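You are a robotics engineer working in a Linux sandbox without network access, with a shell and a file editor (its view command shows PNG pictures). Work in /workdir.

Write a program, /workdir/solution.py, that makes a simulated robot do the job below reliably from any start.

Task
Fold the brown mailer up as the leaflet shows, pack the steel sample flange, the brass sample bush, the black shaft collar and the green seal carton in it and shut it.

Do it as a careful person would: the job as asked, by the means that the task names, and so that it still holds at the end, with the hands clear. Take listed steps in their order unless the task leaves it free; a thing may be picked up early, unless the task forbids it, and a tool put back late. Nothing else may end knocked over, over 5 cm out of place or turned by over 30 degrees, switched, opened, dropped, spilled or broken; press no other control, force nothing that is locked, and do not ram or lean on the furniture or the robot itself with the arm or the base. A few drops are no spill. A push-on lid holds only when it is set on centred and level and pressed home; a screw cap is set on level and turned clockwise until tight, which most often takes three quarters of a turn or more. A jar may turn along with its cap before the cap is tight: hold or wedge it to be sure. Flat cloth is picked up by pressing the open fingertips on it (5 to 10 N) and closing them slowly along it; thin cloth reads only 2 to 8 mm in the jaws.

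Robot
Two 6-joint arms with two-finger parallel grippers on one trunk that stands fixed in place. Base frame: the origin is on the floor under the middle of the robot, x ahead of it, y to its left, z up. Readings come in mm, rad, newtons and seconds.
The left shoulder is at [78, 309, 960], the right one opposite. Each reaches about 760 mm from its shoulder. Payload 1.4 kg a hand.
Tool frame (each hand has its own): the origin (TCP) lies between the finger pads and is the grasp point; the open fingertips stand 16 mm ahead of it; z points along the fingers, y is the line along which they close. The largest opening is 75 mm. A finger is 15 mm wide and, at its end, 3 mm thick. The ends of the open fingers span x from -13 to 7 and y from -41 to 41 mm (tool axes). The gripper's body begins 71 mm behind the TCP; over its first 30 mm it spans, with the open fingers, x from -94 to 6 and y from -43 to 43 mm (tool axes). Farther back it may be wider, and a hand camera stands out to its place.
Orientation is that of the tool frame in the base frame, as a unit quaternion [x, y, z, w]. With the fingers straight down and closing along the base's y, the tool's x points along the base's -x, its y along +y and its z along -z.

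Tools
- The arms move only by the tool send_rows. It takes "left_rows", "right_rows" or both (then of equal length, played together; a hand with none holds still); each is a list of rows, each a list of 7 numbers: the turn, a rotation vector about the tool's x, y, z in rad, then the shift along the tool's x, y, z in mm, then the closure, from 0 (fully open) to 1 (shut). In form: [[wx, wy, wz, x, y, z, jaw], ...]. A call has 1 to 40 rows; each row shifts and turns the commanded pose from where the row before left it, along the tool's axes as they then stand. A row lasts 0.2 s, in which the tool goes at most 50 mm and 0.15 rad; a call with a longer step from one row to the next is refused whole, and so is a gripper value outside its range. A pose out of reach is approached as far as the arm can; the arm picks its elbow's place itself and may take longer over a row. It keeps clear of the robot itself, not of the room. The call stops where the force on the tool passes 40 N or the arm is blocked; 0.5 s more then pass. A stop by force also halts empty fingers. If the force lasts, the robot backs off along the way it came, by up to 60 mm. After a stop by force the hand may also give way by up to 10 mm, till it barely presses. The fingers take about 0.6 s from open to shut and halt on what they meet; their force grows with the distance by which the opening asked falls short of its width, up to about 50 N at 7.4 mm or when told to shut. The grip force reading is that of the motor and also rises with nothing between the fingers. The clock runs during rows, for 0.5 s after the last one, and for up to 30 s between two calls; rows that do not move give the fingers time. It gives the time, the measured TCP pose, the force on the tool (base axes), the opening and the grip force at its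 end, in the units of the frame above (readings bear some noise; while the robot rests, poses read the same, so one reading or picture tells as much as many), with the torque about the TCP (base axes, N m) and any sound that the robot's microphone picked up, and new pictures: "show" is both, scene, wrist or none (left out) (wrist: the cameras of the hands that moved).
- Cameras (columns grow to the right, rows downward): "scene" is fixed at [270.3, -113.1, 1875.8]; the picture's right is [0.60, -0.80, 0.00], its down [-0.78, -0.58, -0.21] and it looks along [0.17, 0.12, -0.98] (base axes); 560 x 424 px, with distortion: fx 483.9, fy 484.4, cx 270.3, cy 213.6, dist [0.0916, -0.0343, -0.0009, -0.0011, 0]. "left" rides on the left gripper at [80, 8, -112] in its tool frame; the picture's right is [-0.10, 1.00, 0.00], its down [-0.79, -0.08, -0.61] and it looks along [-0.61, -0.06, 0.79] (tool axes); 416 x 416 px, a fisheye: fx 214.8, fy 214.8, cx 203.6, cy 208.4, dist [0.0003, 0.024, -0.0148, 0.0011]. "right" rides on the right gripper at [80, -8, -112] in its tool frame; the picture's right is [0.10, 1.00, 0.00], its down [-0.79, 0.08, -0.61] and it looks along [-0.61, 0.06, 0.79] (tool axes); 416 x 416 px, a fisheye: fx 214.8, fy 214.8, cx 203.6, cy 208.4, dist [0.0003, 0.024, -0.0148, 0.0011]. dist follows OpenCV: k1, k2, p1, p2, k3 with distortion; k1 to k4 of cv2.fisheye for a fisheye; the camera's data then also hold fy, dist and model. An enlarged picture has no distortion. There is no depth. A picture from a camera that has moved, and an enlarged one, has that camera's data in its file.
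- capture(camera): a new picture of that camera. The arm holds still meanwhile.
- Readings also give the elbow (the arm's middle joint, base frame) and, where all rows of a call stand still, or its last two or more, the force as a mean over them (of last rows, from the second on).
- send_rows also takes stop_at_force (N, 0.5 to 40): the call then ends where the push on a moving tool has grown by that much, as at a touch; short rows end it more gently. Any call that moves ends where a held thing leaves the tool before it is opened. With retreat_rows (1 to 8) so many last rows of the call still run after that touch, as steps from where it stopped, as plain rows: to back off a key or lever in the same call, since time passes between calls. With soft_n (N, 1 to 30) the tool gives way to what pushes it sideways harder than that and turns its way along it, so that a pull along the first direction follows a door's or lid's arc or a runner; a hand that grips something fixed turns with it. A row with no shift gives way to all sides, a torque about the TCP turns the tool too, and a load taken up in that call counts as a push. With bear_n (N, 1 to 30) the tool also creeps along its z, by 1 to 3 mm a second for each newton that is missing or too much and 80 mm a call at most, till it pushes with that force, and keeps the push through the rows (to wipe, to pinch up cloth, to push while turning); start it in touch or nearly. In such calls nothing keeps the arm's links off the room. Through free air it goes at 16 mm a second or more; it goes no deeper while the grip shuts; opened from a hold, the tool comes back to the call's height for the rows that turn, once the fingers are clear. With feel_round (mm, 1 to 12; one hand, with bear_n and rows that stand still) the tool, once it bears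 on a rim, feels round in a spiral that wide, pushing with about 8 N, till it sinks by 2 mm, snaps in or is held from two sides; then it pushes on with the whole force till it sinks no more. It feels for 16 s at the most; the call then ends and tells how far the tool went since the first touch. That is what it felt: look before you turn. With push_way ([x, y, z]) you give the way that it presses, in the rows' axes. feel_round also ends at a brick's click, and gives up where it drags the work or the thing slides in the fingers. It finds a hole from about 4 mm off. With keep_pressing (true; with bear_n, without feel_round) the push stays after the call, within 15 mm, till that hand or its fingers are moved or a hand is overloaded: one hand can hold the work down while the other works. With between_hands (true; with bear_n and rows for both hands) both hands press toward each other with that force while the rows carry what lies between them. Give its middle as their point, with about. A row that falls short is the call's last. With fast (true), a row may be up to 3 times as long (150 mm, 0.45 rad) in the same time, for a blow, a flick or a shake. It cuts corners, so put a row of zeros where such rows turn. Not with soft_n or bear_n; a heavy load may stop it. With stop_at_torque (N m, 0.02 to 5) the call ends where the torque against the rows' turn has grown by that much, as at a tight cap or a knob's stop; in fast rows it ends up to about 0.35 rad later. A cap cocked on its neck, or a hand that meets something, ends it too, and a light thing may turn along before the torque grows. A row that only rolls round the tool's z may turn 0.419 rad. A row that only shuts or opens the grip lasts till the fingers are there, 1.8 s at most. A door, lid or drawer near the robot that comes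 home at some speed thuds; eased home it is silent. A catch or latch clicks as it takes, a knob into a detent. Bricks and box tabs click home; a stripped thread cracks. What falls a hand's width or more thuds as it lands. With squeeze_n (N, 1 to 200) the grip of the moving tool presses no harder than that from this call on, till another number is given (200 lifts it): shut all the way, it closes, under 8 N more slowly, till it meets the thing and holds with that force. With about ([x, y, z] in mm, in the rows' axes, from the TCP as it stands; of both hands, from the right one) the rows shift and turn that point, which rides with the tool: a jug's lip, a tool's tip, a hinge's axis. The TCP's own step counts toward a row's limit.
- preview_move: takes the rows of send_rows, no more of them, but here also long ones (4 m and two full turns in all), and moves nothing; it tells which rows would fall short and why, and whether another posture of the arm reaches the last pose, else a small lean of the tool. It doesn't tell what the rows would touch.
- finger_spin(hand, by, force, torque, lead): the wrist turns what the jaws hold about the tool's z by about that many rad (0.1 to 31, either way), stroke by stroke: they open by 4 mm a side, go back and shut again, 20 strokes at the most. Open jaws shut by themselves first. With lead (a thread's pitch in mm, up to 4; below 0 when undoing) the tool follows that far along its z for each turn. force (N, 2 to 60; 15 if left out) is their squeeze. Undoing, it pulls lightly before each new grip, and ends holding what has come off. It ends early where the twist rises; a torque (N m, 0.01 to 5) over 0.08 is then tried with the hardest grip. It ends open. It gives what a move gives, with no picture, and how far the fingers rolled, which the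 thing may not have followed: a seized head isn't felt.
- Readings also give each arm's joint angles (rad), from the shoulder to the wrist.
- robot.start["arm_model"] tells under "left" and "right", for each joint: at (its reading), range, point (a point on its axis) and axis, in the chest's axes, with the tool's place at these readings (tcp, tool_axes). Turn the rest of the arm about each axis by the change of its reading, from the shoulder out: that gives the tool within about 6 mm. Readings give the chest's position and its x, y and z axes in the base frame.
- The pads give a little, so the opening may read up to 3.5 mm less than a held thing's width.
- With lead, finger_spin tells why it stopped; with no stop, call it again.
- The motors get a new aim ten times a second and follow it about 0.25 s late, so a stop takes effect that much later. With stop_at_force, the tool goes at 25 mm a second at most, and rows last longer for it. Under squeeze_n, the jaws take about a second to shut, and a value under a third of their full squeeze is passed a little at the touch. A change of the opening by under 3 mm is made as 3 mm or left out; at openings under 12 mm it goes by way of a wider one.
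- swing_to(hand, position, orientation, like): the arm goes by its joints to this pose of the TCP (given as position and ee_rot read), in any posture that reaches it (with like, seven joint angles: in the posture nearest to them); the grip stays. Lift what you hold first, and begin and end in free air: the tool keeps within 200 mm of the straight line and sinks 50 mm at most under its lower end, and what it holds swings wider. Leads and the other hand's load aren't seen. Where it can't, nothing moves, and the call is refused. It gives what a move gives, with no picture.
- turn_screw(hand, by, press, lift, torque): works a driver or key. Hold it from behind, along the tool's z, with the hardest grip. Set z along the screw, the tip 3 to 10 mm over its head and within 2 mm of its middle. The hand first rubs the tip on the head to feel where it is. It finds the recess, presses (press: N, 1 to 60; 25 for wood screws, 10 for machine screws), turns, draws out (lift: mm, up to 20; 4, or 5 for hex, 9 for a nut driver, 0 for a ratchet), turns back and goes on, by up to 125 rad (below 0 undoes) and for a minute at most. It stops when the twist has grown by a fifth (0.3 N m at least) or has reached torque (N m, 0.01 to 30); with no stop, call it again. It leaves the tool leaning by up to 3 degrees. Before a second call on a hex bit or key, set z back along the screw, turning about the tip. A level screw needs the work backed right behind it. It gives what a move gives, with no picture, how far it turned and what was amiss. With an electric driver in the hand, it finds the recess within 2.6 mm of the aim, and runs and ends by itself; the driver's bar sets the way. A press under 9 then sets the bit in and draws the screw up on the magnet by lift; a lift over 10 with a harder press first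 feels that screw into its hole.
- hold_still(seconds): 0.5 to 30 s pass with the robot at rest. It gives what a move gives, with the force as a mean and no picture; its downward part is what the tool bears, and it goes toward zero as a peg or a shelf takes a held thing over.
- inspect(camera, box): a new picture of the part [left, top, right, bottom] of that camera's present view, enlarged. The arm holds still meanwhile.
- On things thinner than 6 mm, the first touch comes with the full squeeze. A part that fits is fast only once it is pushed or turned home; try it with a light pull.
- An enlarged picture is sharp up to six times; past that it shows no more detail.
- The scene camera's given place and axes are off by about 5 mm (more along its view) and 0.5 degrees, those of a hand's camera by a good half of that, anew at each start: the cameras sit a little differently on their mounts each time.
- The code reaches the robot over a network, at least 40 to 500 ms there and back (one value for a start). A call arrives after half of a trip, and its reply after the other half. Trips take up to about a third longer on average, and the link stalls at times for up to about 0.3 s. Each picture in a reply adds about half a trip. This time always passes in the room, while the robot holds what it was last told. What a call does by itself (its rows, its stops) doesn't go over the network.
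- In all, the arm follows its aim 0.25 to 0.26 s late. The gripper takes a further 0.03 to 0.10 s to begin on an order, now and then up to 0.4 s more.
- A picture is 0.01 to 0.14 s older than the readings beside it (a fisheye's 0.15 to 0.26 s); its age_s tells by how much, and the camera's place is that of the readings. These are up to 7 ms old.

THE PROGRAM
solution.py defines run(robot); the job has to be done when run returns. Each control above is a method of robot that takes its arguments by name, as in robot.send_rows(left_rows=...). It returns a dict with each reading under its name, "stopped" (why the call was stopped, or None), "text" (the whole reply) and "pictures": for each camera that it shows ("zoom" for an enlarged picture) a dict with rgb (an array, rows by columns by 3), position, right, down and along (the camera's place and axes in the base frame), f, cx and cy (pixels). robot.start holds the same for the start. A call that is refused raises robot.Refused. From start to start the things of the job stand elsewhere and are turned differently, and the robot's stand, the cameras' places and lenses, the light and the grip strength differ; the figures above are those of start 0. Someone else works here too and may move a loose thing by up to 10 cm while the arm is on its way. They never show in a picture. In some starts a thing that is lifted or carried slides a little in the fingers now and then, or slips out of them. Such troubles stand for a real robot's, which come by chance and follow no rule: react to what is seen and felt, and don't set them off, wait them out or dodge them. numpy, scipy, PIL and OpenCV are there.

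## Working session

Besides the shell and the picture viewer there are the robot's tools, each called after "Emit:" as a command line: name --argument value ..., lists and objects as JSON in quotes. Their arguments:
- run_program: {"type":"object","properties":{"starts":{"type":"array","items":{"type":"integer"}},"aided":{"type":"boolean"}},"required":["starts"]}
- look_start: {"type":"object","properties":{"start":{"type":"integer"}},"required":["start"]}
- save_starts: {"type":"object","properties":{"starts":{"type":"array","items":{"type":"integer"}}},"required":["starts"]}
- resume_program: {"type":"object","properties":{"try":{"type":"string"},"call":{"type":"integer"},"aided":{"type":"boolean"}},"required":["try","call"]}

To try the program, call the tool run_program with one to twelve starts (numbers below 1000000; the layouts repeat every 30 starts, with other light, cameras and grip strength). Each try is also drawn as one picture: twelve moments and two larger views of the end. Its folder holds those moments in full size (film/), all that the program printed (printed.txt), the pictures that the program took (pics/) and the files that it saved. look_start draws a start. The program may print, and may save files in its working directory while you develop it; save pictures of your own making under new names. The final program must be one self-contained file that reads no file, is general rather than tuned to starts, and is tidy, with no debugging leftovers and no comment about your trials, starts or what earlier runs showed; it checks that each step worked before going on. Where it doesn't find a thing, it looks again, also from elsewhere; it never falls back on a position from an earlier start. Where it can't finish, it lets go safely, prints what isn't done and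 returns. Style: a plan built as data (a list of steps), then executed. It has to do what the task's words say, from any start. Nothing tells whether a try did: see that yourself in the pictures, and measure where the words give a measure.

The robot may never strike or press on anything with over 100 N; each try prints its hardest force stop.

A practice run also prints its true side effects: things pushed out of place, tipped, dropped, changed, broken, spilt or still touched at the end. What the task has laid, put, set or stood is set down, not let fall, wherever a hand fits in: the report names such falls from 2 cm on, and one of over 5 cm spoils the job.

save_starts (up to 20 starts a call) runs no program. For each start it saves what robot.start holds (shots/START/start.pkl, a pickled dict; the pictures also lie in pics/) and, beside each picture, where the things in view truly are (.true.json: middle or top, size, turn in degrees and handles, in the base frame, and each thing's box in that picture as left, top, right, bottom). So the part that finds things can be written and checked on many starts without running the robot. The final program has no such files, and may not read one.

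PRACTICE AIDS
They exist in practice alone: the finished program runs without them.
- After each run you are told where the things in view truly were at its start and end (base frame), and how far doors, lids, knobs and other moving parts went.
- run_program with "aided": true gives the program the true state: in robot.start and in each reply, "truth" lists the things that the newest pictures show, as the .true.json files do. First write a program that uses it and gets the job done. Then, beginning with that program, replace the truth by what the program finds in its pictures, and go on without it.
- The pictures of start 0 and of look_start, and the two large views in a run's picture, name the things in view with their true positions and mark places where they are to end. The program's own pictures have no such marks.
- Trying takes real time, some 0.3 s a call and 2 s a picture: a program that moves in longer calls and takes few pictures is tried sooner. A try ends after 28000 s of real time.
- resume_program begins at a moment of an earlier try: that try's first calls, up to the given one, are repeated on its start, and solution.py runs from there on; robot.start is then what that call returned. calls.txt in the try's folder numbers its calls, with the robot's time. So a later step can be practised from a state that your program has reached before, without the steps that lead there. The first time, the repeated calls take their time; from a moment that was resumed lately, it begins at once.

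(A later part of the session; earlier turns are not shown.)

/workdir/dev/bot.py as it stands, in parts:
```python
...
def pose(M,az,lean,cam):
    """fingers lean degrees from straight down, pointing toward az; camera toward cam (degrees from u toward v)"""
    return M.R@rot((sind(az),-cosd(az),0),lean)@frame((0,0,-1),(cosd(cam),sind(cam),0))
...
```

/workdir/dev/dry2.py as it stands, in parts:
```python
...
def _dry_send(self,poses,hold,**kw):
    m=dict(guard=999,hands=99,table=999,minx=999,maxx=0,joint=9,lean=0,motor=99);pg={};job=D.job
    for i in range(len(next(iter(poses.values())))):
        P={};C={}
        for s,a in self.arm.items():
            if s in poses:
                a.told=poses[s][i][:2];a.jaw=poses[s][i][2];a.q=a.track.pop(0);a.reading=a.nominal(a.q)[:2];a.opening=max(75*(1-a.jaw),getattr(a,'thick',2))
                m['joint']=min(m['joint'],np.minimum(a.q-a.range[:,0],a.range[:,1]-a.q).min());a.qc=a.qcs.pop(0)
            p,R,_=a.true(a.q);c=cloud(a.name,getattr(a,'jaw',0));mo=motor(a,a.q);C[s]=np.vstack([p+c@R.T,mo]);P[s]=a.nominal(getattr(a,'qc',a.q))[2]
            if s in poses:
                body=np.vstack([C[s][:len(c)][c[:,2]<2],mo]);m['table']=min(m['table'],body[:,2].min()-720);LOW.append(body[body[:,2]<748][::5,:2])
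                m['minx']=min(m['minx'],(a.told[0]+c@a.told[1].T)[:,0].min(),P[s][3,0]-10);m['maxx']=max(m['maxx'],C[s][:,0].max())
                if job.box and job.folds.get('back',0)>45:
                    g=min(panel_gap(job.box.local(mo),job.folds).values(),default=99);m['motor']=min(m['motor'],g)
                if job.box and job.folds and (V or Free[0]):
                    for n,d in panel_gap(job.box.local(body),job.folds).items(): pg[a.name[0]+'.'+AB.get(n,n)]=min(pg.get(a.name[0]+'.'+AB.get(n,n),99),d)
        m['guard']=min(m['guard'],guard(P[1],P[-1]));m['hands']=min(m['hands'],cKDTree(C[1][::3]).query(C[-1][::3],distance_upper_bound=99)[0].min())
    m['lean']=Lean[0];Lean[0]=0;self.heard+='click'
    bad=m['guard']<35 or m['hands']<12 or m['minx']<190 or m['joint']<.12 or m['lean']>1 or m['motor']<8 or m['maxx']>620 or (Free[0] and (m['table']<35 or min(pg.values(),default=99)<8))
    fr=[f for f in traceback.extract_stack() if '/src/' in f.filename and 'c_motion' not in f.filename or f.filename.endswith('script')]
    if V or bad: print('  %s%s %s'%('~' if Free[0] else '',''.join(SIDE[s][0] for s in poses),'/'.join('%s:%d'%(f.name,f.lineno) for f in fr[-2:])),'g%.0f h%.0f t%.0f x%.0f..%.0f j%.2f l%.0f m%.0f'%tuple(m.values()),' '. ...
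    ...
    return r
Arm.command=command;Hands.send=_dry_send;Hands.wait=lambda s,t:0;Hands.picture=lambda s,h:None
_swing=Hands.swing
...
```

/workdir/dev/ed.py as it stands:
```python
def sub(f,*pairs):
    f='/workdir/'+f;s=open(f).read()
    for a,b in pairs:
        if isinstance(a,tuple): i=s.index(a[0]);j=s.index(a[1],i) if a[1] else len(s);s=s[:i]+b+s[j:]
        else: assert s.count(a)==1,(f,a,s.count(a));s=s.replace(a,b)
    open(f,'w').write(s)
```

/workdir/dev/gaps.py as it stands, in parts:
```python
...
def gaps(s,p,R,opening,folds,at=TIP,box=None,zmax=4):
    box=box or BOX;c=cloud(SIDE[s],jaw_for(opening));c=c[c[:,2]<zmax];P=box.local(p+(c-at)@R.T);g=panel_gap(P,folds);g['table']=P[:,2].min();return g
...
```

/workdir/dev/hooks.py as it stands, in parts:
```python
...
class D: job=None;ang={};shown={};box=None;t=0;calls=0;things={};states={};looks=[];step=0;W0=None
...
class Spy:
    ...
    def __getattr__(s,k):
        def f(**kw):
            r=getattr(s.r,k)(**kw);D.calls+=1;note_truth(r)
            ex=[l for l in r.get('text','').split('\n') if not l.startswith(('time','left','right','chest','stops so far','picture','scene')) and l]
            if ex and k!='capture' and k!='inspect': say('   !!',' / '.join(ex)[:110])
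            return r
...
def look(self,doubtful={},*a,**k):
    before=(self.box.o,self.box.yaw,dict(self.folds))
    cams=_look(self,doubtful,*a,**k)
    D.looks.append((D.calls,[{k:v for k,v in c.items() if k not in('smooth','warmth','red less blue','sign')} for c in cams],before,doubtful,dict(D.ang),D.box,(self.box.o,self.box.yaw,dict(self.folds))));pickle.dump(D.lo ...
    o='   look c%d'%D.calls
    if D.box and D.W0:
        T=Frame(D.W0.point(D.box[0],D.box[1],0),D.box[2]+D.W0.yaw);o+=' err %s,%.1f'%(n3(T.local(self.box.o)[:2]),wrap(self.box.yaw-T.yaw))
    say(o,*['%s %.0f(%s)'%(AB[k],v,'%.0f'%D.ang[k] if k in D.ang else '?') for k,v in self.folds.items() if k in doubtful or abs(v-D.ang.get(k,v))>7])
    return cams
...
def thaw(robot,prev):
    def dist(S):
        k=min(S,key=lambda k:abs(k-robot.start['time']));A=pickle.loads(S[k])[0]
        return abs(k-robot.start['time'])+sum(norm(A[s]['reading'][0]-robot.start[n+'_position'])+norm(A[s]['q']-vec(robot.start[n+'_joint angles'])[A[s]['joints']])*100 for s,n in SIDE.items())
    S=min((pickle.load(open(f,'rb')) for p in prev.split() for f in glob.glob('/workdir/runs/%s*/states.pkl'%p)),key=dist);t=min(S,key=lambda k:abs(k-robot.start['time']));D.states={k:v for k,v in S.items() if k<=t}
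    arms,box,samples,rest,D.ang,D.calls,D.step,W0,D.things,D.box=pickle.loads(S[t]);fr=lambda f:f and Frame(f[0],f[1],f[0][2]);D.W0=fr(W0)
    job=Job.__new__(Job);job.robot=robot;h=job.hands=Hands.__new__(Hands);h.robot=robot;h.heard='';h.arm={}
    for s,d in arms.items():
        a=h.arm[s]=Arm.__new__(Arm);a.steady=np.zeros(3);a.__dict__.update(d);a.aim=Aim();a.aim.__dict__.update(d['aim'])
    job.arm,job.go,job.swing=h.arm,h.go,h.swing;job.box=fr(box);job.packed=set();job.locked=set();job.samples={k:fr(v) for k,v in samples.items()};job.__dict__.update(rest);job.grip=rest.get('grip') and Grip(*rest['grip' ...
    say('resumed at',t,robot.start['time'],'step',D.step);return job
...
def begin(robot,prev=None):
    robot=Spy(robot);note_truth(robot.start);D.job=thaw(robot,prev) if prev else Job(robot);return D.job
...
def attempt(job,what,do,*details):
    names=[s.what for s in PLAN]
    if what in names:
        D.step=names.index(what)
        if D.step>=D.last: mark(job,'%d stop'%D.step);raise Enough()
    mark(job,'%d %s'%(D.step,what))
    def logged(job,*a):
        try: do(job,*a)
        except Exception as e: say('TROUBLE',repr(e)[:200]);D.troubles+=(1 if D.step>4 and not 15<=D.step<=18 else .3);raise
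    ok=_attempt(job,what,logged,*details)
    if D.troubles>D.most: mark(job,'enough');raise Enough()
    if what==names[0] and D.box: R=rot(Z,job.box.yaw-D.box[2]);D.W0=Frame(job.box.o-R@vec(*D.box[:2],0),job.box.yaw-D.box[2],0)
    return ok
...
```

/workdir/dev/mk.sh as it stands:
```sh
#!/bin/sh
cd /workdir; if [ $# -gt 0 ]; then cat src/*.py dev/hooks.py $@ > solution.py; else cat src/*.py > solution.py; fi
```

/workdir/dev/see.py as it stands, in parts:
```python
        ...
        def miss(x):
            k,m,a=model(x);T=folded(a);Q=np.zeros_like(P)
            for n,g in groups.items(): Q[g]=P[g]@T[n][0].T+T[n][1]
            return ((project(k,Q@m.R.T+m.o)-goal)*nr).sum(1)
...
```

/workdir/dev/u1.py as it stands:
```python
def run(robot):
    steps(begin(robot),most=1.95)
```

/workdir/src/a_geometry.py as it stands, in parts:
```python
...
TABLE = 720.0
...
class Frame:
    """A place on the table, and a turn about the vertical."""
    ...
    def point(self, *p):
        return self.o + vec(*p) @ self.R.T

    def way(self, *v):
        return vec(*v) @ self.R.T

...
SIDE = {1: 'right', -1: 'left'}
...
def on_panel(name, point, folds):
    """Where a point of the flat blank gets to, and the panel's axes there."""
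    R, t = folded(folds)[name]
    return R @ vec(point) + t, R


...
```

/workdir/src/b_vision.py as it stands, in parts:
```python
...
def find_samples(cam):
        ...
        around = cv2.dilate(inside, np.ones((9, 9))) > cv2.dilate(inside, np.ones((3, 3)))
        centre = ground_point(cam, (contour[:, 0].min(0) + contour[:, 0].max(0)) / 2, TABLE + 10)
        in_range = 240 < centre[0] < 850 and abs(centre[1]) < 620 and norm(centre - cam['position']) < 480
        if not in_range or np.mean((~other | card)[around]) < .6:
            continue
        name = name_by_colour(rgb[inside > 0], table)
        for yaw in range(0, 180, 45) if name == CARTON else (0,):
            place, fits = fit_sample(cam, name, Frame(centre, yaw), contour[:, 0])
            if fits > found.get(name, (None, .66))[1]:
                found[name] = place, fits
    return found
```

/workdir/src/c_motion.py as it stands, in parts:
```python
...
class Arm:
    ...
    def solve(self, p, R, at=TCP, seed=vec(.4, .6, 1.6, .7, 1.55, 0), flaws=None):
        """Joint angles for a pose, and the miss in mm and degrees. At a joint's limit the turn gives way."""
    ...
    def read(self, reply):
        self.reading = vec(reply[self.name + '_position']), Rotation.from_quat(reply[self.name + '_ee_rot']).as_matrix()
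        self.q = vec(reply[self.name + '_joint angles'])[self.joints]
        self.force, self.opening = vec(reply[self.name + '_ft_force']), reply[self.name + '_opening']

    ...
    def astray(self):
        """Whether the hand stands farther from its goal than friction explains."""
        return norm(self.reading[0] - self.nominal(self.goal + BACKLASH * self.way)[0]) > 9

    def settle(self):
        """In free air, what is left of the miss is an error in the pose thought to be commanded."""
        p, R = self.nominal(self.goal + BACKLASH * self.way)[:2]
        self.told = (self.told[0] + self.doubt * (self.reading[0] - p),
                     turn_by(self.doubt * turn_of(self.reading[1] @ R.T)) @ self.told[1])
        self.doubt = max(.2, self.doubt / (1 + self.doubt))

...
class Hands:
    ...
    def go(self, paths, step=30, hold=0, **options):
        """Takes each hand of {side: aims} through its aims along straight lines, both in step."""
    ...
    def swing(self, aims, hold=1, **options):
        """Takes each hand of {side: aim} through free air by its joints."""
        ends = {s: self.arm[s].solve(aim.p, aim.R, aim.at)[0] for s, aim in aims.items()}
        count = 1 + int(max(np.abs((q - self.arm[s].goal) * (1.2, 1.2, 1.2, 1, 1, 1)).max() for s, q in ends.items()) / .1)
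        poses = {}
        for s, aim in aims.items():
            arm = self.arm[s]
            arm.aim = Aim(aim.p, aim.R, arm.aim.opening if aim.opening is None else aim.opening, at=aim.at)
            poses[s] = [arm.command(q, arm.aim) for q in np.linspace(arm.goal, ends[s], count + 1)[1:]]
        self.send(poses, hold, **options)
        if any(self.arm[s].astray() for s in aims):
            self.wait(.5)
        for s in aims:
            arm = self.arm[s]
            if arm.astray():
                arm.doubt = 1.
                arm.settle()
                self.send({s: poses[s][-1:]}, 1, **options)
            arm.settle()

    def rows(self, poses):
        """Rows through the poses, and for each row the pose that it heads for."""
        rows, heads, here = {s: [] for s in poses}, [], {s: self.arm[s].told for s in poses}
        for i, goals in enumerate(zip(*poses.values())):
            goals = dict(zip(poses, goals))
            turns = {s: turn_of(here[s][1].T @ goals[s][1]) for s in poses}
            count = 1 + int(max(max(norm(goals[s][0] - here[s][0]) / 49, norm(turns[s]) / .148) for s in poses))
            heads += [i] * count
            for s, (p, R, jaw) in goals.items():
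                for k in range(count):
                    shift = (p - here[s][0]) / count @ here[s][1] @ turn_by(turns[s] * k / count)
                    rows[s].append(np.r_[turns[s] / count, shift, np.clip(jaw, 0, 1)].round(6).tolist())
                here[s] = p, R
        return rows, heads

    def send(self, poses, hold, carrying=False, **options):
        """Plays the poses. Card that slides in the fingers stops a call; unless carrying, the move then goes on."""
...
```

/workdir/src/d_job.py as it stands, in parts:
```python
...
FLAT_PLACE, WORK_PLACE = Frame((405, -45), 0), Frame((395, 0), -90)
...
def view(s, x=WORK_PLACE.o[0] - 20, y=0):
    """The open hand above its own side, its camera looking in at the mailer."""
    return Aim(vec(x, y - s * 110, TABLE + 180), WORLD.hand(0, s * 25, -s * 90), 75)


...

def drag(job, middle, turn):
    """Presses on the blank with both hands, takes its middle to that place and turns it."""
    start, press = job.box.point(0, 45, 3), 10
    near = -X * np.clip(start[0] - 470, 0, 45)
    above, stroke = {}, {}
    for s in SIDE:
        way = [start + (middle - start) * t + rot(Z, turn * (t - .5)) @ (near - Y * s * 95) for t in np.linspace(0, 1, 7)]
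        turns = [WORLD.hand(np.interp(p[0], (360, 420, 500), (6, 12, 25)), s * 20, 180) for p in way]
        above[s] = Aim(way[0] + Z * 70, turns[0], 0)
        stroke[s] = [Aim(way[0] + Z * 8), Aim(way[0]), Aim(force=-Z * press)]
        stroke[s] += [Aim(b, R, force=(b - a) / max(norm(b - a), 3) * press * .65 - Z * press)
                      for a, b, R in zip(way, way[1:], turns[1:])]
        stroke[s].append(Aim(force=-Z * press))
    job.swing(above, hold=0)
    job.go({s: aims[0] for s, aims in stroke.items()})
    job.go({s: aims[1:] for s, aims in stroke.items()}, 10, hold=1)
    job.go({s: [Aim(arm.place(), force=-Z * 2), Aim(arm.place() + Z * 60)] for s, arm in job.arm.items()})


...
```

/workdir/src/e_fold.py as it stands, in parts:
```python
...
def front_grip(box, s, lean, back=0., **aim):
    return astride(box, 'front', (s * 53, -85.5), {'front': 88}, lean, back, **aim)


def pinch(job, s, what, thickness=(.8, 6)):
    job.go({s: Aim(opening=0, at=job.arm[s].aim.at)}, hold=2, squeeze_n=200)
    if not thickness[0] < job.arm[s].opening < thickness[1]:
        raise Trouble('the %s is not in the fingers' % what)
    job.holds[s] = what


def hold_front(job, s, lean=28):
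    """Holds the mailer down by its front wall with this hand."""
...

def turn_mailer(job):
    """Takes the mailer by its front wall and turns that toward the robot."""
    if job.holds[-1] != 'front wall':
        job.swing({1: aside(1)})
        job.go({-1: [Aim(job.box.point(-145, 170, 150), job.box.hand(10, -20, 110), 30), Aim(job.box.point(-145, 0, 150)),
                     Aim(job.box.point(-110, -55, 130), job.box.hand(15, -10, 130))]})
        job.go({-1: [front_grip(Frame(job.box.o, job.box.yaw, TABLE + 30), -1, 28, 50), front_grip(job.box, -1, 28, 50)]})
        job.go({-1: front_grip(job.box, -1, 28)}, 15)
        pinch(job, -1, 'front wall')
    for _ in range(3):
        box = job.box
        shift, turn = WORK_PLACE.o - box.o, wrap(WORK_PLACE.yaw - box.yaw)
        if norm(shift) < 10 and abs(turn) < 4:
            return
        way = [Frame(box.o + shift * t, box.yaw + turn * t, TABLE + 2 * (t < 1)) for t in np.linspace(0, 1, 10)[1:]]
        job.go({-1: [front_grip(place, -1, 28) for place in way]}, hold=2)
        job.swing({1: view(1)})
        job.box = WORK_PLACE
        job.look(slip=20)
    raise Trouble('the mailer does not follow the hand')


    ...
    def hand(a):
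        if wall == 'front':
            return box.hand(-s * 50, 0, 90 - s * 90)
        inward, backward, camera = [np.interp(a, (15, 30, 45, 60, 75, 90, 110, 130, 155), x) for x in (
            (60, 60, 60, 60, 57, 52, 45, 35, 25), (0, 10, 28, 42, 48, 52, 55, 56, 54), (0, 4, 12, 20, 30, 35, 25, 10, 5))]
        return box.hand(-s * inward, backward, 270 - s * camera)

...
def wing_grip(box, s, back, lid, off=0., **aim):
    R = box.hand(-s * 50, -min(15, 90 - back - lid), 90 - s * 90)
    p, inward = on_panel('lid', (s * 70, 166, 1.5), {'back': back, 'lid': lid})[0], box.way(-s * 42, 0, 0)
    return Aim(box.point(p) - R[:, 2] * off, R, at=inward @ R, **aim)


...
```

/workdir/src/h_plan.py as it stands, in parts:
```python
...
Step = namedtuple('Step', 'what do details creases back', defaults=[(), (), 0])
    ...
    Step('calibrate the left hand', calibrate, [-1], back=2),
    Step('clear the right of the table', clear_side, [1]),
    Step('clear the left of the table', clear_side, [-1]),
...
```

View /tmp/a.png

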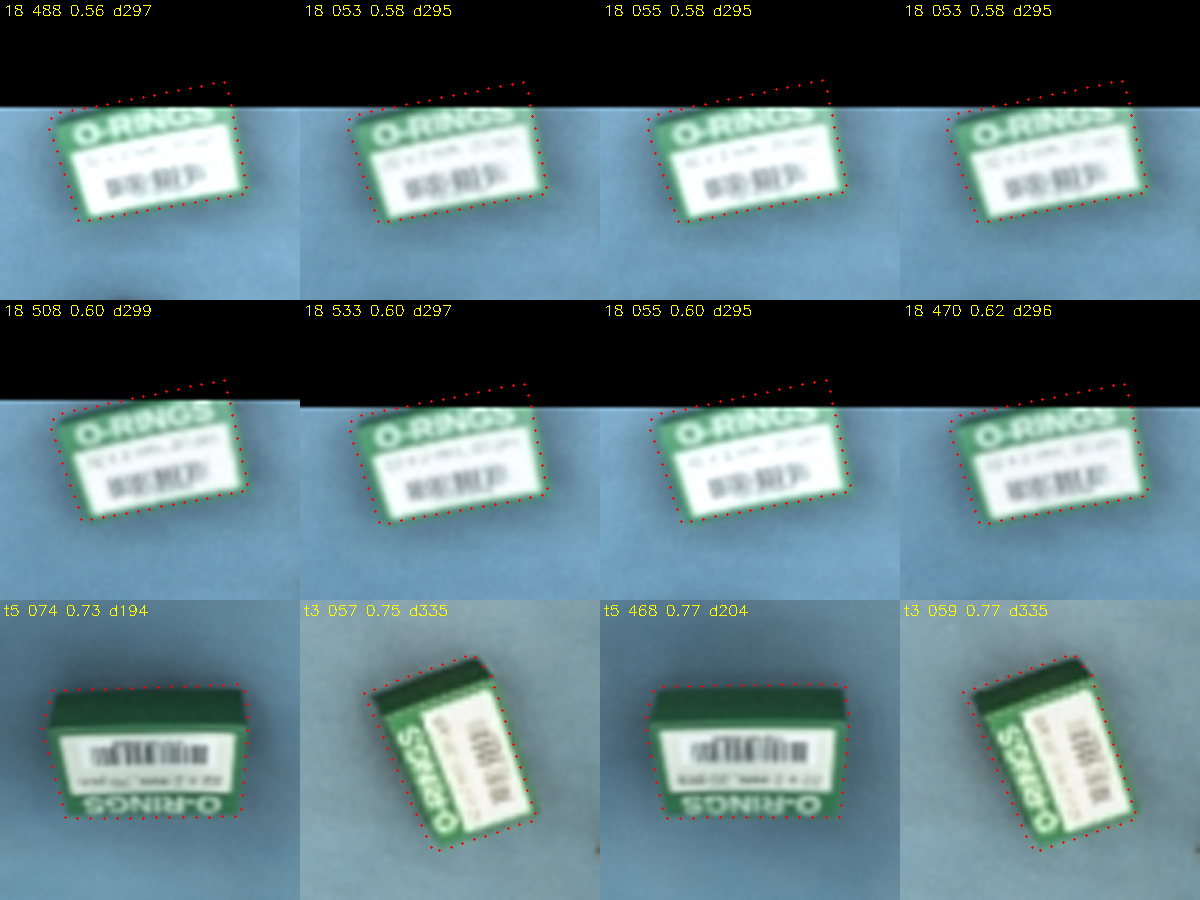

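```bash
cd /workdir && sed -i 's/(None, \.66)/(None, .62)/' src/b_vision.py && sed -i "s/m\['joint'\]<.12/m['joint']<float(__import__('os').environ.get('J',.12))/" dev/dry2.py && J=.3 python3 dev/dry2.py dev/u1.py 14 | grep -v "^==" | cut -c1-110; cat > /tmp/w2.py <<'E'
exec(open('/workdir/dev/gaps.py').read())
for x in (395,413):
  box=Frame((x,0),-90)
  for s in (-1,):
   for back in (62,70):
    for off,tv in ((70,15),(70,5),(70,0),(50,0),(0,15),(0,8)):
        R=box.hand(-s*50,-tv,90-s*90);p=box.point(on_panel('lid',(s*70,166,1.5),{'back':back,'lid':0})[0])-R[:,2]*off
        q=ARM[s].solve(p,R,box.way(-s*42,0,0)@R)[0];print(x,back,off,tv,q.round(2).tolist())
E
python3 /tmp/w2.py
```

```text
  rl attempt:44/find_mailer:109 g385 h99 t237 x168..454 j0.08 l0 m99  
  ~rl attempt:44/find_mailer:110 g410 h99 t220 x176..490 j0.15 l0 m99  
  ~r attempt:44/calibrate:156 g429 h99 t81 x234..555 j0.55 l7 m99  
  ~r attempt:44/calibrate:156 g257 h99 t78 x267..605 j0.16 l0 m99  
  ~r attempt:44/calibrate:156 g502 h99 t68 x350..602 j0.25 l0 m99  
TROUBLE TypeError("'NoneType' object is not subscriptable")
395 62 70 15 [0.08, 1.03, 0.85, 1.43, 0.7, -1.57]
395 62 70 5 [0.08, 0.81, 1.25, 1.08, 0.7, -1.49]
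395 62 70 0 [0.08, 0.72, 1.4, 0.93, 0.7, -1.45]
395 62 50 0 [0.11, 0.73, 1.43, 0.84, 0.71, -1.39]
395 62 0 15 [0.19, 0.99, 1.1, 1.09, 0.69, -1.4]
395 62 0 8 [0.19, 0.88, 1.3, 0.87, 0.7, -1.34]
395 70 70 15 [0.08, 0.94, 1.0, 1.38, 0.7, -1.57]
395 70 70 5 [0.08, 0.74, 1.34, 1.05, 0.7, -1.49]
395 70 70 0 [0.08, 0.66, 1.48, 0.91, 0.7, -1.44]
395 70 50 0 [0.12, 0.67, 1.52, 0.82, 0.71, -1.39]
395 70 0 15 [0.2, 0.91, 1.22, 1.04, 0.69, -1.39]
395 70 0 8 [0.2, 0.81, 1.4, 0.83, 0.7, -1.33]
413 62 70 15 [0.08, 1.12, 0.68, 1.49, 0.7, -1.55]
413 62 70 5 [0.08, 0.89, 1.09, 1.15, 0.7, -1.49]
413 62 70 0 [0.08, 0.8, 1.27, 0.99, 0.7, -1.45]
413 62 50 0 [0.11, 0.81, 1.3, 0.9, 0.71, -1.4]
413 62 0 15 [0.18, 1.09, 0.91, 1.19, 0.69, -1.41]
413 62 0 8 [0.19, 0.96, 1.15, 0.95, 0.7, -1.35]
413 70 70 15 [0.08, 1.05, 0.78, 1.48, 0.7, -1.57]
413 70 70 5 [0.08, 0.82, 1.2, 1.12, 0.7, -1.49]
413 70 70 0 [0.08, 0.73, 1.36, 0.96, 0.7, -1.45]
413 70 50 0 [0.11, 0.74, 1.4, 0.87, 0.71, -1.4]
413 70 0 15 [0.19, 1.0, 1.06, 1.12, 0.69, -1.4]
413 70 0 8 [0.19, 0.89, 1.26, 0.9, 0.7, -1.34]Traceback (most recent call last):
  File "/workdir/dev/dry2.py", line 87, in <module>
    run(Fake(int(sys.argv[2]) if len(sys.argv)>2 and sys.argv[2]!='-v' else 14))
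    ~~~^^^^^^^^^^^^^^^^^^^^^^^^^^^^^^^^^^^^^^^^^^^^^^^^^^^^^^^^^^^^^^^^^^^^^^^^^
  File "script", line 2, in run
    import sys,json,glob,pickle
        ^^^^^^^^^^^^^^^^^^^^^^^
  File "/workdir/dev/hooks.py", line 104, in steps
    try: carry_out(job,D.step);mark(job,'end')
         ~~~~~~~~~^^^^^^^^^^^^
  File "/workdir/src/h_plan.py", line 55, in carry_out
    if attempt(job, step.what, step.do, *step.details):
       ~~~~~~~^^^^^^^^^^^^^^^^^^^^^^^^^^^^^^^^^^^^^^^^
  File "/workdir/dev/hooks.py", line 97, in attempt
    ok=_attempt(job,what,logged,*details)
  File "/workdir/src/h_plan.py", line 44, in attempt
    do(job, *details)
    ~~^^^^^^^^^^^^^^^
  File "/workdir/dev/hooks.py", line 95, in logged
    try: do(job,*a)
         ~~^^^^^^^^
  File "/workdir/src/d_job.py", line 163, in calibrate
    job.box, arm.flaws, arm.gains = before, np.zeros(15), np.median([cam['gains'] for cam in taken], 0)
                                                                     ~~~^^^^^^^^^
TypeError: 'NoneType' object is not subscriptable
```

```bash
cd /workdir && sed -n '/13 roll/,$p' runs/060_start18/log.txt | head -20; sed -n '/8 turn/,$p' runs/060_start4/log.txt | head -24; sed -n '/7 fold the back/,/== .* 8 turn/p' runs/060_start24/log.txt | head -60
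```

```text
== c312 t582 13 roll and lock the right side
c313 L -52,-57,28 e-1,-0,-3 F-0,1,1 op24
c314 L -69,-61,111 e1,-1,-3 F-0,-1,-2 op24
c315 L -67,-59,128 e2,0,-2 F-0,0,-1 op24
   look c318 err -0,0,-0.1 rfe 84(94) lfe 84(94) bw 67(68) fl -10(-0) rbe 82(97) lbe 86(94)
c319 L -121,149,148 e2,41,-3 F2,-8,-3 op50
c321 L -121,134,133 e2,25,-18 F1,4,-3 op50
c322 L -70,58,125 e-0,-38,18 F0,6,-0 op50 @432,4,-90,0
c323 L -70,59,126 e-0,-38,19 F-1,2,0 op2 bw=75 lw=-3 @398,9,-91,2
c324 L -80,-14,119 e-10,-71,4 F-1,4,8 op2 lw=3 @324,27,-95,1
   look c326 err -0,2,-0.0 rfe 84(94) lfe 84(94) bw 72(74) lid -0(-2) rbe 82(97) lbe 86(94)
TROUBLE Trouble('the back panel stands at 72 degrees only')
== c326 t602 enough
== c166 t357 8 turn the mailer
c168 L -110,-55,129 e0,-0,-1 F-1,3,0 op30
c169 L -77,-55,88 e-0,-1,9 F0,-0,1 op30
c170 L -77,-55,88 e-24,-2,52 F-0,1,0 op30
c171 L -77,-55,88 e-24,-2,52 F-0,-0,0
TROUBLE Trouble('the front wall is not in the fingers')
== c171 t374 8 stand clear
c172 L -102,-54,134 e-25,1,47 F-0,-1,-0 op22
c173 L -137,-56,209 e-25,1,46 F0,1,-1 op22
c174 L -137,-56,209 e-25,1,46 F0,-0,-1 op22
c175 L -45,140,232 e-30,3,52 F0,-1,0
c177 L -15,136,189 e0,-1,9 F1,1,1
   look c179 err 1,0,-0.4 fw 101(85) bw 83(82)
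== c179 t386 8 turn the mailer
c181 L -110,-54,126 e-0,1,-4 F-0,1,1 op30
c182 L -78,-55,86 e-2,-1,6 F1,-1,-0 op30
c183 L -78,-54,85 e-25,-1,49 F-0,-0,0 op30
c184 L -79,-52,82 e-26,1,47 F-1,-0,0
TROUBLE Trouble('the front wall is not in the fingers')
== c184 t402 enough
== c151 t279 7 fold the back wall up
c152 L 10,268,72 e-0,0,2 F-1,1,-1
c153 L 11,267,15 e1,-0,1 F-2,0,2
c154 L 8,268,-2 e-2,0,-2 F1,1,5
c155 L 8,263,-2 e-0,5,-0 F-2,7,3 R 20,-19,21 e-3,2,-10 F2,-3,10 @432,-42,-1,0
c156 L 7,245,78 e-1,-0,-1 F-2,7,1 R 20,-19,21 e-4,2,-10 F1,-4,9 bw=12 lid=14 fl=5
c157 L 9,190,125 e0,-28,-0 F0,1,-1 R 20,-19,21 e-4,2,-10 F2,-2,8 bw=0 lid=6 fl=0
TROUBLE Trouble('the card does not give way as it should')
== c157 t291 7 stand clear
c158 R 19,-16,24 e-1,2,3 F-1,-0,2 op22 rfe=-1 fw=88 lfe=-1 @427,0,3,0
c159 R 8,-74,82 e-2,-0,1 F-2,0,0 op22 fw=84
c160 L 8,189,126 e-0,1,1 F-2,0,-0
c162 R 10,-74,133 e-0,-1,3 F-0,0,-1 op22
   look c165 err 0,1,-0.4 fw 86(84) rfe 7(-1) bw 0(-0) lid 6(6)
== c165 t302 6 fold the front wall up
c166 L 24,32,82 e-1,0,-1 F-1,-0,1
c167 L 24,33,14 e-1,1,-0 F-2,0,0
c168 L 25,35,-3 e-0,3,-6 F-1,-1,16
c169 R 27,-152,61 e2,-2,1 F-1,0,0
c170 R 23,-128,13 e-2,-0,1 F-1,0,2
c171 R 24,-103,4 e-1,-0,0 F3,-1,-2
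c172 R 21,-57,50 e-4,11,9 F1,-1,-0 L 23,31,-2 e-2,-1,-5 F-1,1,16
c173 R 21,-37,44 e-4,5,1 F-1,-2,0 L 24,32,-2 e-1,0,-5 F-0,0,18 fw=111
c174 R 24,-21,32 e-1,-1,2 F-4,-4,3 L 24,33,-2 e-1,1,-5 F-0,0,17 fw=135
c175 R 20,-28,19 e-4,-7,-13 F1,-2,8 L 24,32,51 e0,-1,4 F-1,-0,-1 rfe=-6 fw=139 lfe=-6
c176 L 10,201,89 e0,1,-1 F-0,-0,-2
   look c178 err 1,1,-0.5 fw 140(139) rfe -8(-6) lfe -6(-6)
== c178 t325 7 fold the back wall up
c179 L 11,267,70 e1,-0,-0 F-1,1,0
c180 L 10,267,14 e0,-1,0 F-1,-0,1
c181 L 8,267,-2 e-2,-1,-2 F-2,1,4
c182 L 8,259,-2 e-1,2,-0 F-0,7,4 R 16,-25,17 e-7,-4,-15 F2,-4,8 @425,5,3,0
c183 L 9,232,78 e1,-10,-1 F-0,5,-1 R 16,-25,17 e-7,-4,-15 F1,-4,9 bw=9 lid=25 fl=4
c184 L 9,203,117 e1,-12,-8 F1,2,-0 R 17,-26,17 e-7,-5,-15 F1,-3,9 bw=17 lid=32
c185 L 8,274,126 e-1,0,-1 F2,-2,-1 bw=0 lid=8 fl=1
c186 L 10,301,72 e-0,1,2 F-3,-2,1
   look c188 err -1,1,0.0 bw -0(0) lid 8(8) fl 0(1)
c189 L 9,300,68 e-1,0,-2 F2,2,-1
c190 L 10,228,9 e0,2,-1 F2,2,-1 bw=4 lid=13
c191 L 11,150,147 e1,1,-1 F2,3,-1 R 18,-32,16 e-8,-7,-16 F0,-3,12 bw=28 lid=31 @425,6,3,6
c192 R 17,-35,13 e-9,-9,-19 F1,-1,7 bw=92 lid=28 @425,6,3,2
c193 L 9,130,26 e-1,-0,-0 F1,0,-1 rfe=-2 fw=135 bw=41 lfe=-2 lid=14 @425,6,3,0
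c194 L 8,64,45 e-2,-6,5 F1,2,-3 R 16,-35,12 e-10,-10,-20 F1,-4,10 bw=75 @425,6,3,2
c195 L 12,41,44 e2,-2,-0 F1,3,-2 R 16,-35,12 e-10,-10,-20 F1,-2,7 bw=106 @425,6,3,0
c196 L 8,24,30 e-2,4,-0 F-2,7,5 R 16,-36,11 e-10,-10,-21 F1,-4,8 bw=134 lid=3
c197 L 7,21,24 e-3,4,-3 F-0,7,16 rbe=-6 bw=140 lid=-6 lbe=-6
c199 L 8,185,85 e1,-0,-0 F3,0,-1 rbe=-2 bw=84 lid=-1 lbe=-15
c200 R 15,-185,84 e-1,-0,-1 F1,0,-1 fw=84 bw=82 lbe=-2 @421,22,3,0
   look c203 err 1,1,-0.6 fw 89(84) bw 83(82) lid -3(-1)
== c203 t387 8 turn the mailer
```

```bash
cd /workdir && ls runs/060_start18 runs/061_start18; tail -12 runs/060_start18/calls.txt | cut -c1-250; cat runs/061_start18/log.txt | cut -c1-400 | head -30; cat runs/062_start18/log.txt | cut -c1-300 | head -20; cat dev/p1.py
```

```text
runs/060_start18:
calls.txt
film
film.png
log.txt
looks.pkl
pics
printed.txt
solution.py
states.pkl

runs/061_start18:
calls.txt
film
film.png
log.txt
pics
printed.txt
solution.py
315 587.5 s send_rows
316 588.9 s send_rows
317 589.0 s capture
318 589.2 s capture
319 594.0 s send_rows
320 595.1 s hold_still
321 596.1 s send_rows
322 597.5 s send_rows
323 599.1 s send_rows
324 601.5 s send_rows
325 601.6 s capture
326 601.7 s capture
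time: 594.0
left_position: [581.9, 161.4, 871.8]
left_ee_rot: [0.696, 0.592, -0.259, 0.313]
left_ft_force: [-7.9, -0.6, -1.8]
left_moment: [-0.1, -0.51, 0.01]
left_opening: 49.9
left_grasp_force: 0.1
left_joint angles: [0.086, 1.093, 0.0, 0.689, 1.248, 0.738, -1.599]
left_elbow: [313.1, 278.1, 1080.8]
right_position: [393.4, -95.5, 919.1]
right_ee_rot: [0.691, -0.685, -0.152, -0.173]
right_ft_force: [1.2, 0.3, 0.4]
right_moment: [0.01, 0.0, -0.02]
right_opening: 74.9
right_grasp_force: 0.0
right_joint angles: [0.476, 0.321, 0.0, 1.695, 0.873, 1.175, -1.052]
right_elbow: [152.0, -253.2, 1209.9]
left joints allow a turn about the tool's z of: [0.349, -0.175]
chest position: [0.0, -0.1, 960.0]
chest axes: [[1.0, 0.0, 0.0], [0.0, 1.0, 0.0], [0.0, 0.0, 1.0]]
time: 595.6
left_position: [584.3, 161.1, 874.0]
left_ee_rot: [0.697, 0.59, -0.255, 0.317]
left_ft_force: [-7.5, -1.9, -2.2]
left_mean force: [-7.43, -1.58, -1.92]
left_moment: [-0.01, -0.49, -0.07]
left_opening: 49.9
left_grasp_force: 0.0
left_joint angles: [0.086, 1.094, 0.0, 0.679, 1.248, 0.738, -1.599]
left_elbow: [313.9, 278.0, 1081.0]
-1 want [0.3, 0.8, 0.9, 1.0, 0.74, -1.59] miss [-0.01, -0.03, 0.01, -0.04, -0.02, -0.0] F [ 4.9 -1.1  1.1]
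-1 want [0.3, 0.8, 0.9, 1.0, 0.74, -1.59] miss [-0.0, -0.03, 0.03, -0.02, -0.02, -0.0] F [-2.1  0.3  0.1]
-1 want [0.3, 0.8, 0.9, 1.0, 0.74, -1.59] miss [0.0, -0.03, 0.03, -0.02, -0.02, -0.0] F [-1.5 -0.2 -0.6]
-1 want [0.3, 0.8, 0.9, 1.42, 0.74, -1.59] miss [0.0, -0.02, 0.04, -0.07, -0.01, -0.0] F [-0.4 -0.2 -0.8]
-1 want [0.3, 0.8, 0.9, 1.0, 0.74, -1.59] miss [-0.0, -0.02, 0.06, -0.02, -0.0, -0.01] F [ 1.2 -0.2 -0.3]
-1 want [0.3, 0.8, 0.9, 1.0, 0.74, -1.2] miss [-0.0, -0.02, 0.05, -0.01, -0.01, -0.0] F [-3.1  0.5 -1.1]
-1 want [0.3, 0.8, 0.9, 1.42, 0.74, -1.2] miss [-0.0, -0.02, 0.04, -0.07, -0.01, -0.0] F [ 1.5 -0.8  0.4]
-1 want [0.3, 0.8, 0.9, 1.0, 0.74, -1.2] miss [-0.0, -0.02, 0.04, -0.01, -0.0, -0.0] F [-0.9  0.6 -0.1]
-1 want [0.3, 0.8, 0.9, 1.0, 0.74, -1.9] miss [0.0, -0.02, 0.04, -0.01, -0.0, -0.01] F [ 0.  -0.8 -0.5]
-1 want [0.3, 0.8, 0.9, 1.42, 0.74, -1.9] miss [-0.0, -0.02, 0.03, -0.07, -0.01, -0.02] F [ 0.  -0.8 -1. ]
-1 want [0.3, 0.8, 0.9, 1.0, 0.74, -1.9] miss [-0.0, -0.02, 0.02, -0.0, 0.0, -0.02] F [ 0.5 -0.2  0.6]
-1 want [0.3, 0.8, 0.9, 1.0, 1.1, -1.59] miss [0.0, -0.01, 0.05, -0.02, -0.0, -0.0] F [ 0.5  0.1 -0.5]
-1 want [0.3, 0.8, 0.9, 1.42, 1.1, -1.59] miss [0.0, -0.02, 0.04, -0.06, 0.0, 0.0] F [ 0.8 -0.5 -1.7]
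-1 want [0.3, 0.8, 0.9, 1.0, 1.1, -1.59] miss [-0.0, -0.02, 0.04, -0.01, 0.0, -0.0] F [-1.1  0.  -0.8]
-1 want [0.3, 0.8, 0.9, 1.0, 1.57, -1.59] miss [-0.0, -0.01, 0.04, -0.02, -0.0, 0.0] F [0.2 0.  0.5]
-1 want [0.3, 0.8, 0.9, 1.42, 1.57, -1.59] miss [0.0, -0.01, 0.03, -0.05, 0.0, 0.01] F [ 1.5 -0.7 -0.2]
-1 want [0.3, 0.8, 0.9, 1.0, 1.57, -1.59] miss [0.0, -0.01, 0.04, -0.01, 0.01, 0.0] F [0.4 0.6 0.3]
-1 want [0.3, 0.8, 0.9, 1.0, 1.57, 0.0] miss [0.0, -0.02, 0.05, -0.02, 0.0, 0.0] F [-0.5 -0.3 -0.5]
-1 want [0.3, 0.8, 0.9, 1.42, 1.57, 0.0] miss [0.0, -0.02, 0.04, -0.05, 0.0, 0.0] F [ 0.   0.2 -0.5]
-1 want [0.3, 0.8, 0.9, 1.0, 1.57, 0.0] miss [0.0, -0.02, 0.04, -0.01, 0.01, 0.0] F [ 0.6 -0.2 -0.1]
def run(robot):
    st=pickle.load(open('/workdir/shots/18/start.pkl','rb'));H=Hands.__new__(Hands);H.robot=robot;H.heard='';H.arm={s:Arm(n,st) for s,n in SIDE.items()}
    H.take(robot.start)
    for s in SIDE: H.arm[s].restart()
    a=H.arm[-1];q0=vec(.09,1.08,.71,1.43,.74,-1.59);a.told=a.nominal(q0+.012)[:2];a.goal=q0
    def to(q,s=-1):
        a=H.arm[s];n=2+int(np.abs(q-a.goal).max()/.1);a.aim=Aim(*a.true(q,TIP)[:2],50)
        _send(H,{s:[a.command(x,a.aim) for x in np.linspace(a.goal,q,n)[1:]]},2);say(s,'want',q.round(2).tolist(),'miss',(a.q-q).round(2).tolist(),'F',a.force)
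    to(vec(.3,.8,.9,1.0,.74,-1.59));a.doubt=1;a.settle();to(vec(.3,.8,.9,1.0,.74,-1.59))
    for j5,j6 in ((.74,-1.59),(.74,-1.2),(.74,-1.9),(1.1,-1.59),(1.57,-1.59),(1.57,0),(.74,0)):
        to(vec(.3,.8,.9,1.0,j5,j6));to(vec(.3,.8,.9,1.42,j5,j6));to(vec(.3,.8,.9,1.0,j5,j6))
    box0=Frame((405,-45),0)
    H.swing({1:aside(1),-1:Aim(vec(400,150,930),WORLD.hand(0,0,180),0)})
    def probe(name,p,R,at):
        p=p-R@at;here=a.told;rows=[]
        for g in ((p+X*70+Z*100,R),(p+X*70,R)):
            rows.append(np.r_[turn_of(here[1].T@g[1]),(g[0]-here[0])@here[1],1].tolist());here=g
        rows+=[np.r_[0,0,0,-X*4@R,1].tolist()]*38
        t=robot.preview_move(left_rows=rows)['text'];m=re.search(r'row (\d+): ([^;]*)',t)
        if not m: return say(name,'free')
        tcp=p+X*(70-4*(int(m[1])-2));q=a.solve(tcp,R)[0];P=a.nominal(q)[2]
        say(name,'row',m[1],m[2][:40],'spare %.0f'%(p[0]-tcp[0]),'tcp',n3(tcp),'cam',n3(tcp+R@(80,8,-112)),'wrist',n3(tcp+R@(-44,0,-166)),'P3',n3(P[3]),'P4',n3(P[4]))
    for lean in (28,14):
        g=front_grip(box0,-1,lean,50);probe('turn grip %d'%lean,g.p+Z*30,g.R,g.at)
    B=WORK_PLACE
    probe('roll',B.point(-90,-16,20),B.hand(0,27,270),TIP)
    probe('pack49',B.point(-23,10,92),leaning(-180,49),PAD)
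    probe('pack49 side',B.point(-200,-10,52),leaning(-180,49),PAD)
    probe('raise',B.point(-194,-15,9),B.hand(54,0,270),TIP)
    probe('back ear',B.point(-80,20,18),B.hand(45,55,295),TIP)
    probe('back ear end',B.point(-55,35,18),B.hand(25,54,275),TIP)
```

```bash
cd /workdir && python3 - <<'E'
exec(open('dev/ed.py').read())
sub('src/c_motion.py',(("        for s in aims:\n            arm = self.arm[s]\n            if arm.astray():","    def rows(self"),'''        for s in aims:
            if not self.arm[s].astray() or self.catch_up(s, poses[s][-1], **options):
                self.arm[s].settle()

    def catch_up(self, s, pose, **options):
        """Makes good a large miss. If that does not help, the arm is held up rather than mistold, and it is undone."""
        arm = self.arm[s]
        told, arm.doubt = arm.told, 1.
        arm.settle()
        mended = arm.told
        self.send({s: [pose]}, 2, **options)
        if not arm.astray():
            return True
        self.send({s: [(*mended, pose[2])]}, 1, **options)
        arm.told = told
        return False

'''))
sub('src/d_job.py',("def drag(job, middle, turn):",'''def centre_frame(job):
    """The scene camera has put the blank some mm off, which both arms have taken for a flaw of their own."""
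    shift = np.mean([arm.flaws[6:9] for arm in job.arm.values()], 0) * (1, 1, 0)
    job.box = Frame(job.box.o - shift, job.box.yaw)
    for arm in job.arm.values():
        arm.flaws[6:9] -= shift
        arm.aim.p = arm.aim.p - shift


def drag(job, middle, turn):'''))
sub('src/h_plan.py',("    Step('clear the right of","    Step('bring both hands to one frame', centre_frame),\n    Step('clear the right of"))
sub('src/e_fold.py',("    R = box.hand(-s * 50, -min(15, 90 - back - lid), 90 - s * 90)","    R = box.hand(-s * 50, -min(15 - off / 6, 90 - back - lid), 90 - s * 90)"),
 (("        job.go({-1: [front_grip(Frame(job.box.o, job.box.yaw, TABLE + 30)","        pinch(job, -1"),"""        job.go({-1: [front_grip(place, -1, lean, 50) for place in (Frame(job.box.o, job.box.yaw, TABLE + 30), job.box)]})
        job.go({-1: front_grip(job.box, -1, lean)}, 15)
"""),("front_grip(place, -1, 28) for place in way","front_grip(place, -1, lean) for place in way"),('def turn_mailer(job):','def turn_mailer(job, lean=16):'))
sub('dev/hooks.py',("D.step>4 and not 15<=D.step<=18","D.step>5 and not 16<=D.step<=19"),("    if what==names[0] and D.box:","    if what in(names[0],names[3]) and D.box:"),("a.steady=np.zeros(3);a.__dict__","a.steady=np.zeros(3);a.gains=None;a.__dict__"),("'smooth','warmth','red","'smooth','red"),
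 ("if not l.startswith(('time','left','right','chest','stops so far','picture','scene')) and l]","if not re.match('time|(left|right)[_ ](position|ee_rot|ft_force|mean force|moment|mean moment|opening|grasp_force|joint|elbow)|chest|stops so far|picture|scene',l) and l]"))
sub('dev/dry2.py',("Hands.picture=lambda s,h:None","Hands.picture=lambda s,h:{'gains':np.ones(3)}"))
E
for L in 10 16 22; do sed -i "s/def turn_mailer(job, lean=[0-9]*)/def turn_mailer(job, lean=$L)/" src/e_fold.py; cat > /tmp/s1.py <<'E'
def run(robot):
    job=begin(robot);job.box=FLAT_PLACE;job.folds={'front':85,'back':83,'lid':-2};job.swing({s:view(s,y=-s*40) for s in SIDE});turn_mailer(job);hold_front(job,-1)
E
echo lean $L; python3 dev/dry2.py /tmp/s1.py 14 -v | cut -c1-130; done
```

```text
lean 10
  ~rl run:2 g250 h99 t190 x184..483 j0.11 l0 m99  <<<
  ~r run:2/turn_mailer:167 g271 h99 t193 x255..489 j0.62 l0 m99  
  l run:2/turn_mailer:168 g157 h99 t140 x193..445 j0.70 l0 m99  
  l run:2/turn_mailer:170 g155 h99 t81 x202..438 j0.35 l0 m99  
  l run:2/turn_mailer:171 g175 h99 t32 x235..447 j0.48 l0 m99  
  l turn_mailer:172/pinch:145 g186 h99 t32 x241..447 j0.57 l0 m99 l.fw:1 
  l run:2/turn_mailer:179 g193 h99 t33 x229..440 j0.63 l0 m-1 l.fw:-1 l.lid:-1 l.lw:-1 l.bw:-1 l.lbe:-1 l.fl:-1 <<<
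  ~r run:2/turn_mailer:180 g84 h44 t190 x269..497 j0.64 l0 m99  
  l run:2/hold_front:160 g102 h49 t31 x266..427 j0.93 l0 m99 l.fw:1 
lean 16
  ~rl run:2 g250 h99 t190 x184..483 j0.11 l0 m99  <<<
  ~r run:2/turn_mailer:167 g271 h99 t193 x255..489 j0.62 l0 m99  
  l run:2/turn_mailer:168 g157 h99 t140 x193..445 j0.70 l0 m99  
  l run:2/turn_mailer:170 g158 h99 t79 x199..413 j0.50 l0 m99  
  l run:2/turn_mailer:171 g174 h99 t31 x220..428 j0.62 l0 m99  
  l turn_mailer:172/pinch:145 g191 h99 t32 x233..428 j0.70 l0 m99 l.fw:1 
  l run:2/turn_mailer:179 g198 h99 t33 x220..425 j0.77 l0 m-1 l.fw:-1 l.bw:-1 l.lid:-1 l.lw:-1 l.lbe:-1 l.fl:-1 <<<
  ~r run:2/turn_mailer:180 g105 h52 t190 x269..497 j0.64 l0 m99  
  l run:2/hold_front:160 g118 h60 t31 x266..427 j0.93 l0 m99 l.fw:1 
lean 22
  ~rl run:2 g250 h99 t190 x184..483 j0.11 l0 m99  <<<
  ~r run:2/turn_mailer:167 g271 h99 t193 x255..489 j0.62 l0 m99  
  l run:2/turn_mailer:168 g157 h99 t140 x193..445 j0.70 l0 m99  
  l run:2/turn_mailer:170 g160 h99 t77 x193..400 j0.62 l0 m99  
  l run:2/turn_mailer:171 g177 h99 t31 x207..419 j0.75 l0 m99  
  l turn_mailer:172/pinch:145 g193 h99 t31 x224..419 j0.83 l0 m99 l.fw:0 
  l run:2/turn_mailer:179 g200 h99 t31 x212..426 j0.90 l0 m-1 l.fw:-1 l.lfe:8 l.bw:-1 l.lbe:-1 l.lid:-1 l.lw:-1 l.fl:-1 <<<
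  ~r run:2/turn_mailer:180 g122 h69 t190 x269..497 j0.64 l0 m99  
  l run:2/hold_front:160 g133 h73 t31 x266..427 j0.93 l0 m99 l.fw:1 
```

```bash
cd /workdir && sed -i "s/def turn_mailer(job, lean=[0-9]*)/def turn_mailer(job, lean=16)/" src/e_fold.py; J=.3 python3 dev/dry2.py dev/u1.py 14 | grep -v "^==" | cut -c1-120 | tail -n +6
```

```text
  ~l attempt:45/calibrate:156 g388 h99 t86 x361..611 j0.41 l7 m99  
  ~l attempt:45/calibrate:156 g263 h99 t74 x286..572 j0.27 l0 m99  
  l attempt:45/turn_mailer:179 g199 h99 t33 x220..425 j0.78 l0 m-1  
  r fold_ears:224/fold_ear:210 g106 h55 t13 x242..446 j0.29 l0 m99  
  ~r fold_ears:224/fold_ear:206 g226 h99 t23 x238..434 j0.40 l0 m99  
  l fold_ears:224/fold_ear:210 g106 h55 t13 x242..446 j0.28 l0 m99  
  ~l fold_ears:224/fold_ear:206 g226 h99 t23 x238..434 j0.40 l0 m99  
  l roll_side:311/hold_wing:274 g250 h99 t95 x448..622 j0.47 l0 m99  
  l hold_wing:275/pinch:145 g250 h99 t96 x452..622 j0.47 l0 m99  
  l roll_side:311/hold_wing:276 g245 h99 t96 x373..622 j0.47 l0 m99  
  l roll_side:340/lock_tab:290 g31 h9 t29 x216..434 j0.94 l0 m22  
  r attempt:45/pack:193 g335 h99 t49 x216..407 j0.24 l0 m99  
  r attempt:45/fold_flap:60 g217 h99 t131 x222..528 j0.25 l0 m99  
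  ~rl attempt:45/shut_lid:90 g156 h88 t155 x337..548 j0.48 l0 m99 r.fl:8 
  l attempt:45/shut_lid:101 g140 h71 t67 x351..556 j0.74 l0 m7  
  l attempt:45/shut_lid:102 g140 h62 t67 x362..555 j0.66 l0 m7  
  ~rl shut_lid:103/stand_back:80 g131 h42 t138 x267..544 j0.59 l0 m99 l.lid:-1 l.fl:-1 
The mailer is folded, packed and shut.
```

```bash
cd /workdir; sed -i 's/most=1.95/most=3.5/' dev/u1.py; cp -r src bak/src_063; sh dev/mk.sh dev/u1.py
```

```text
(no output)
```

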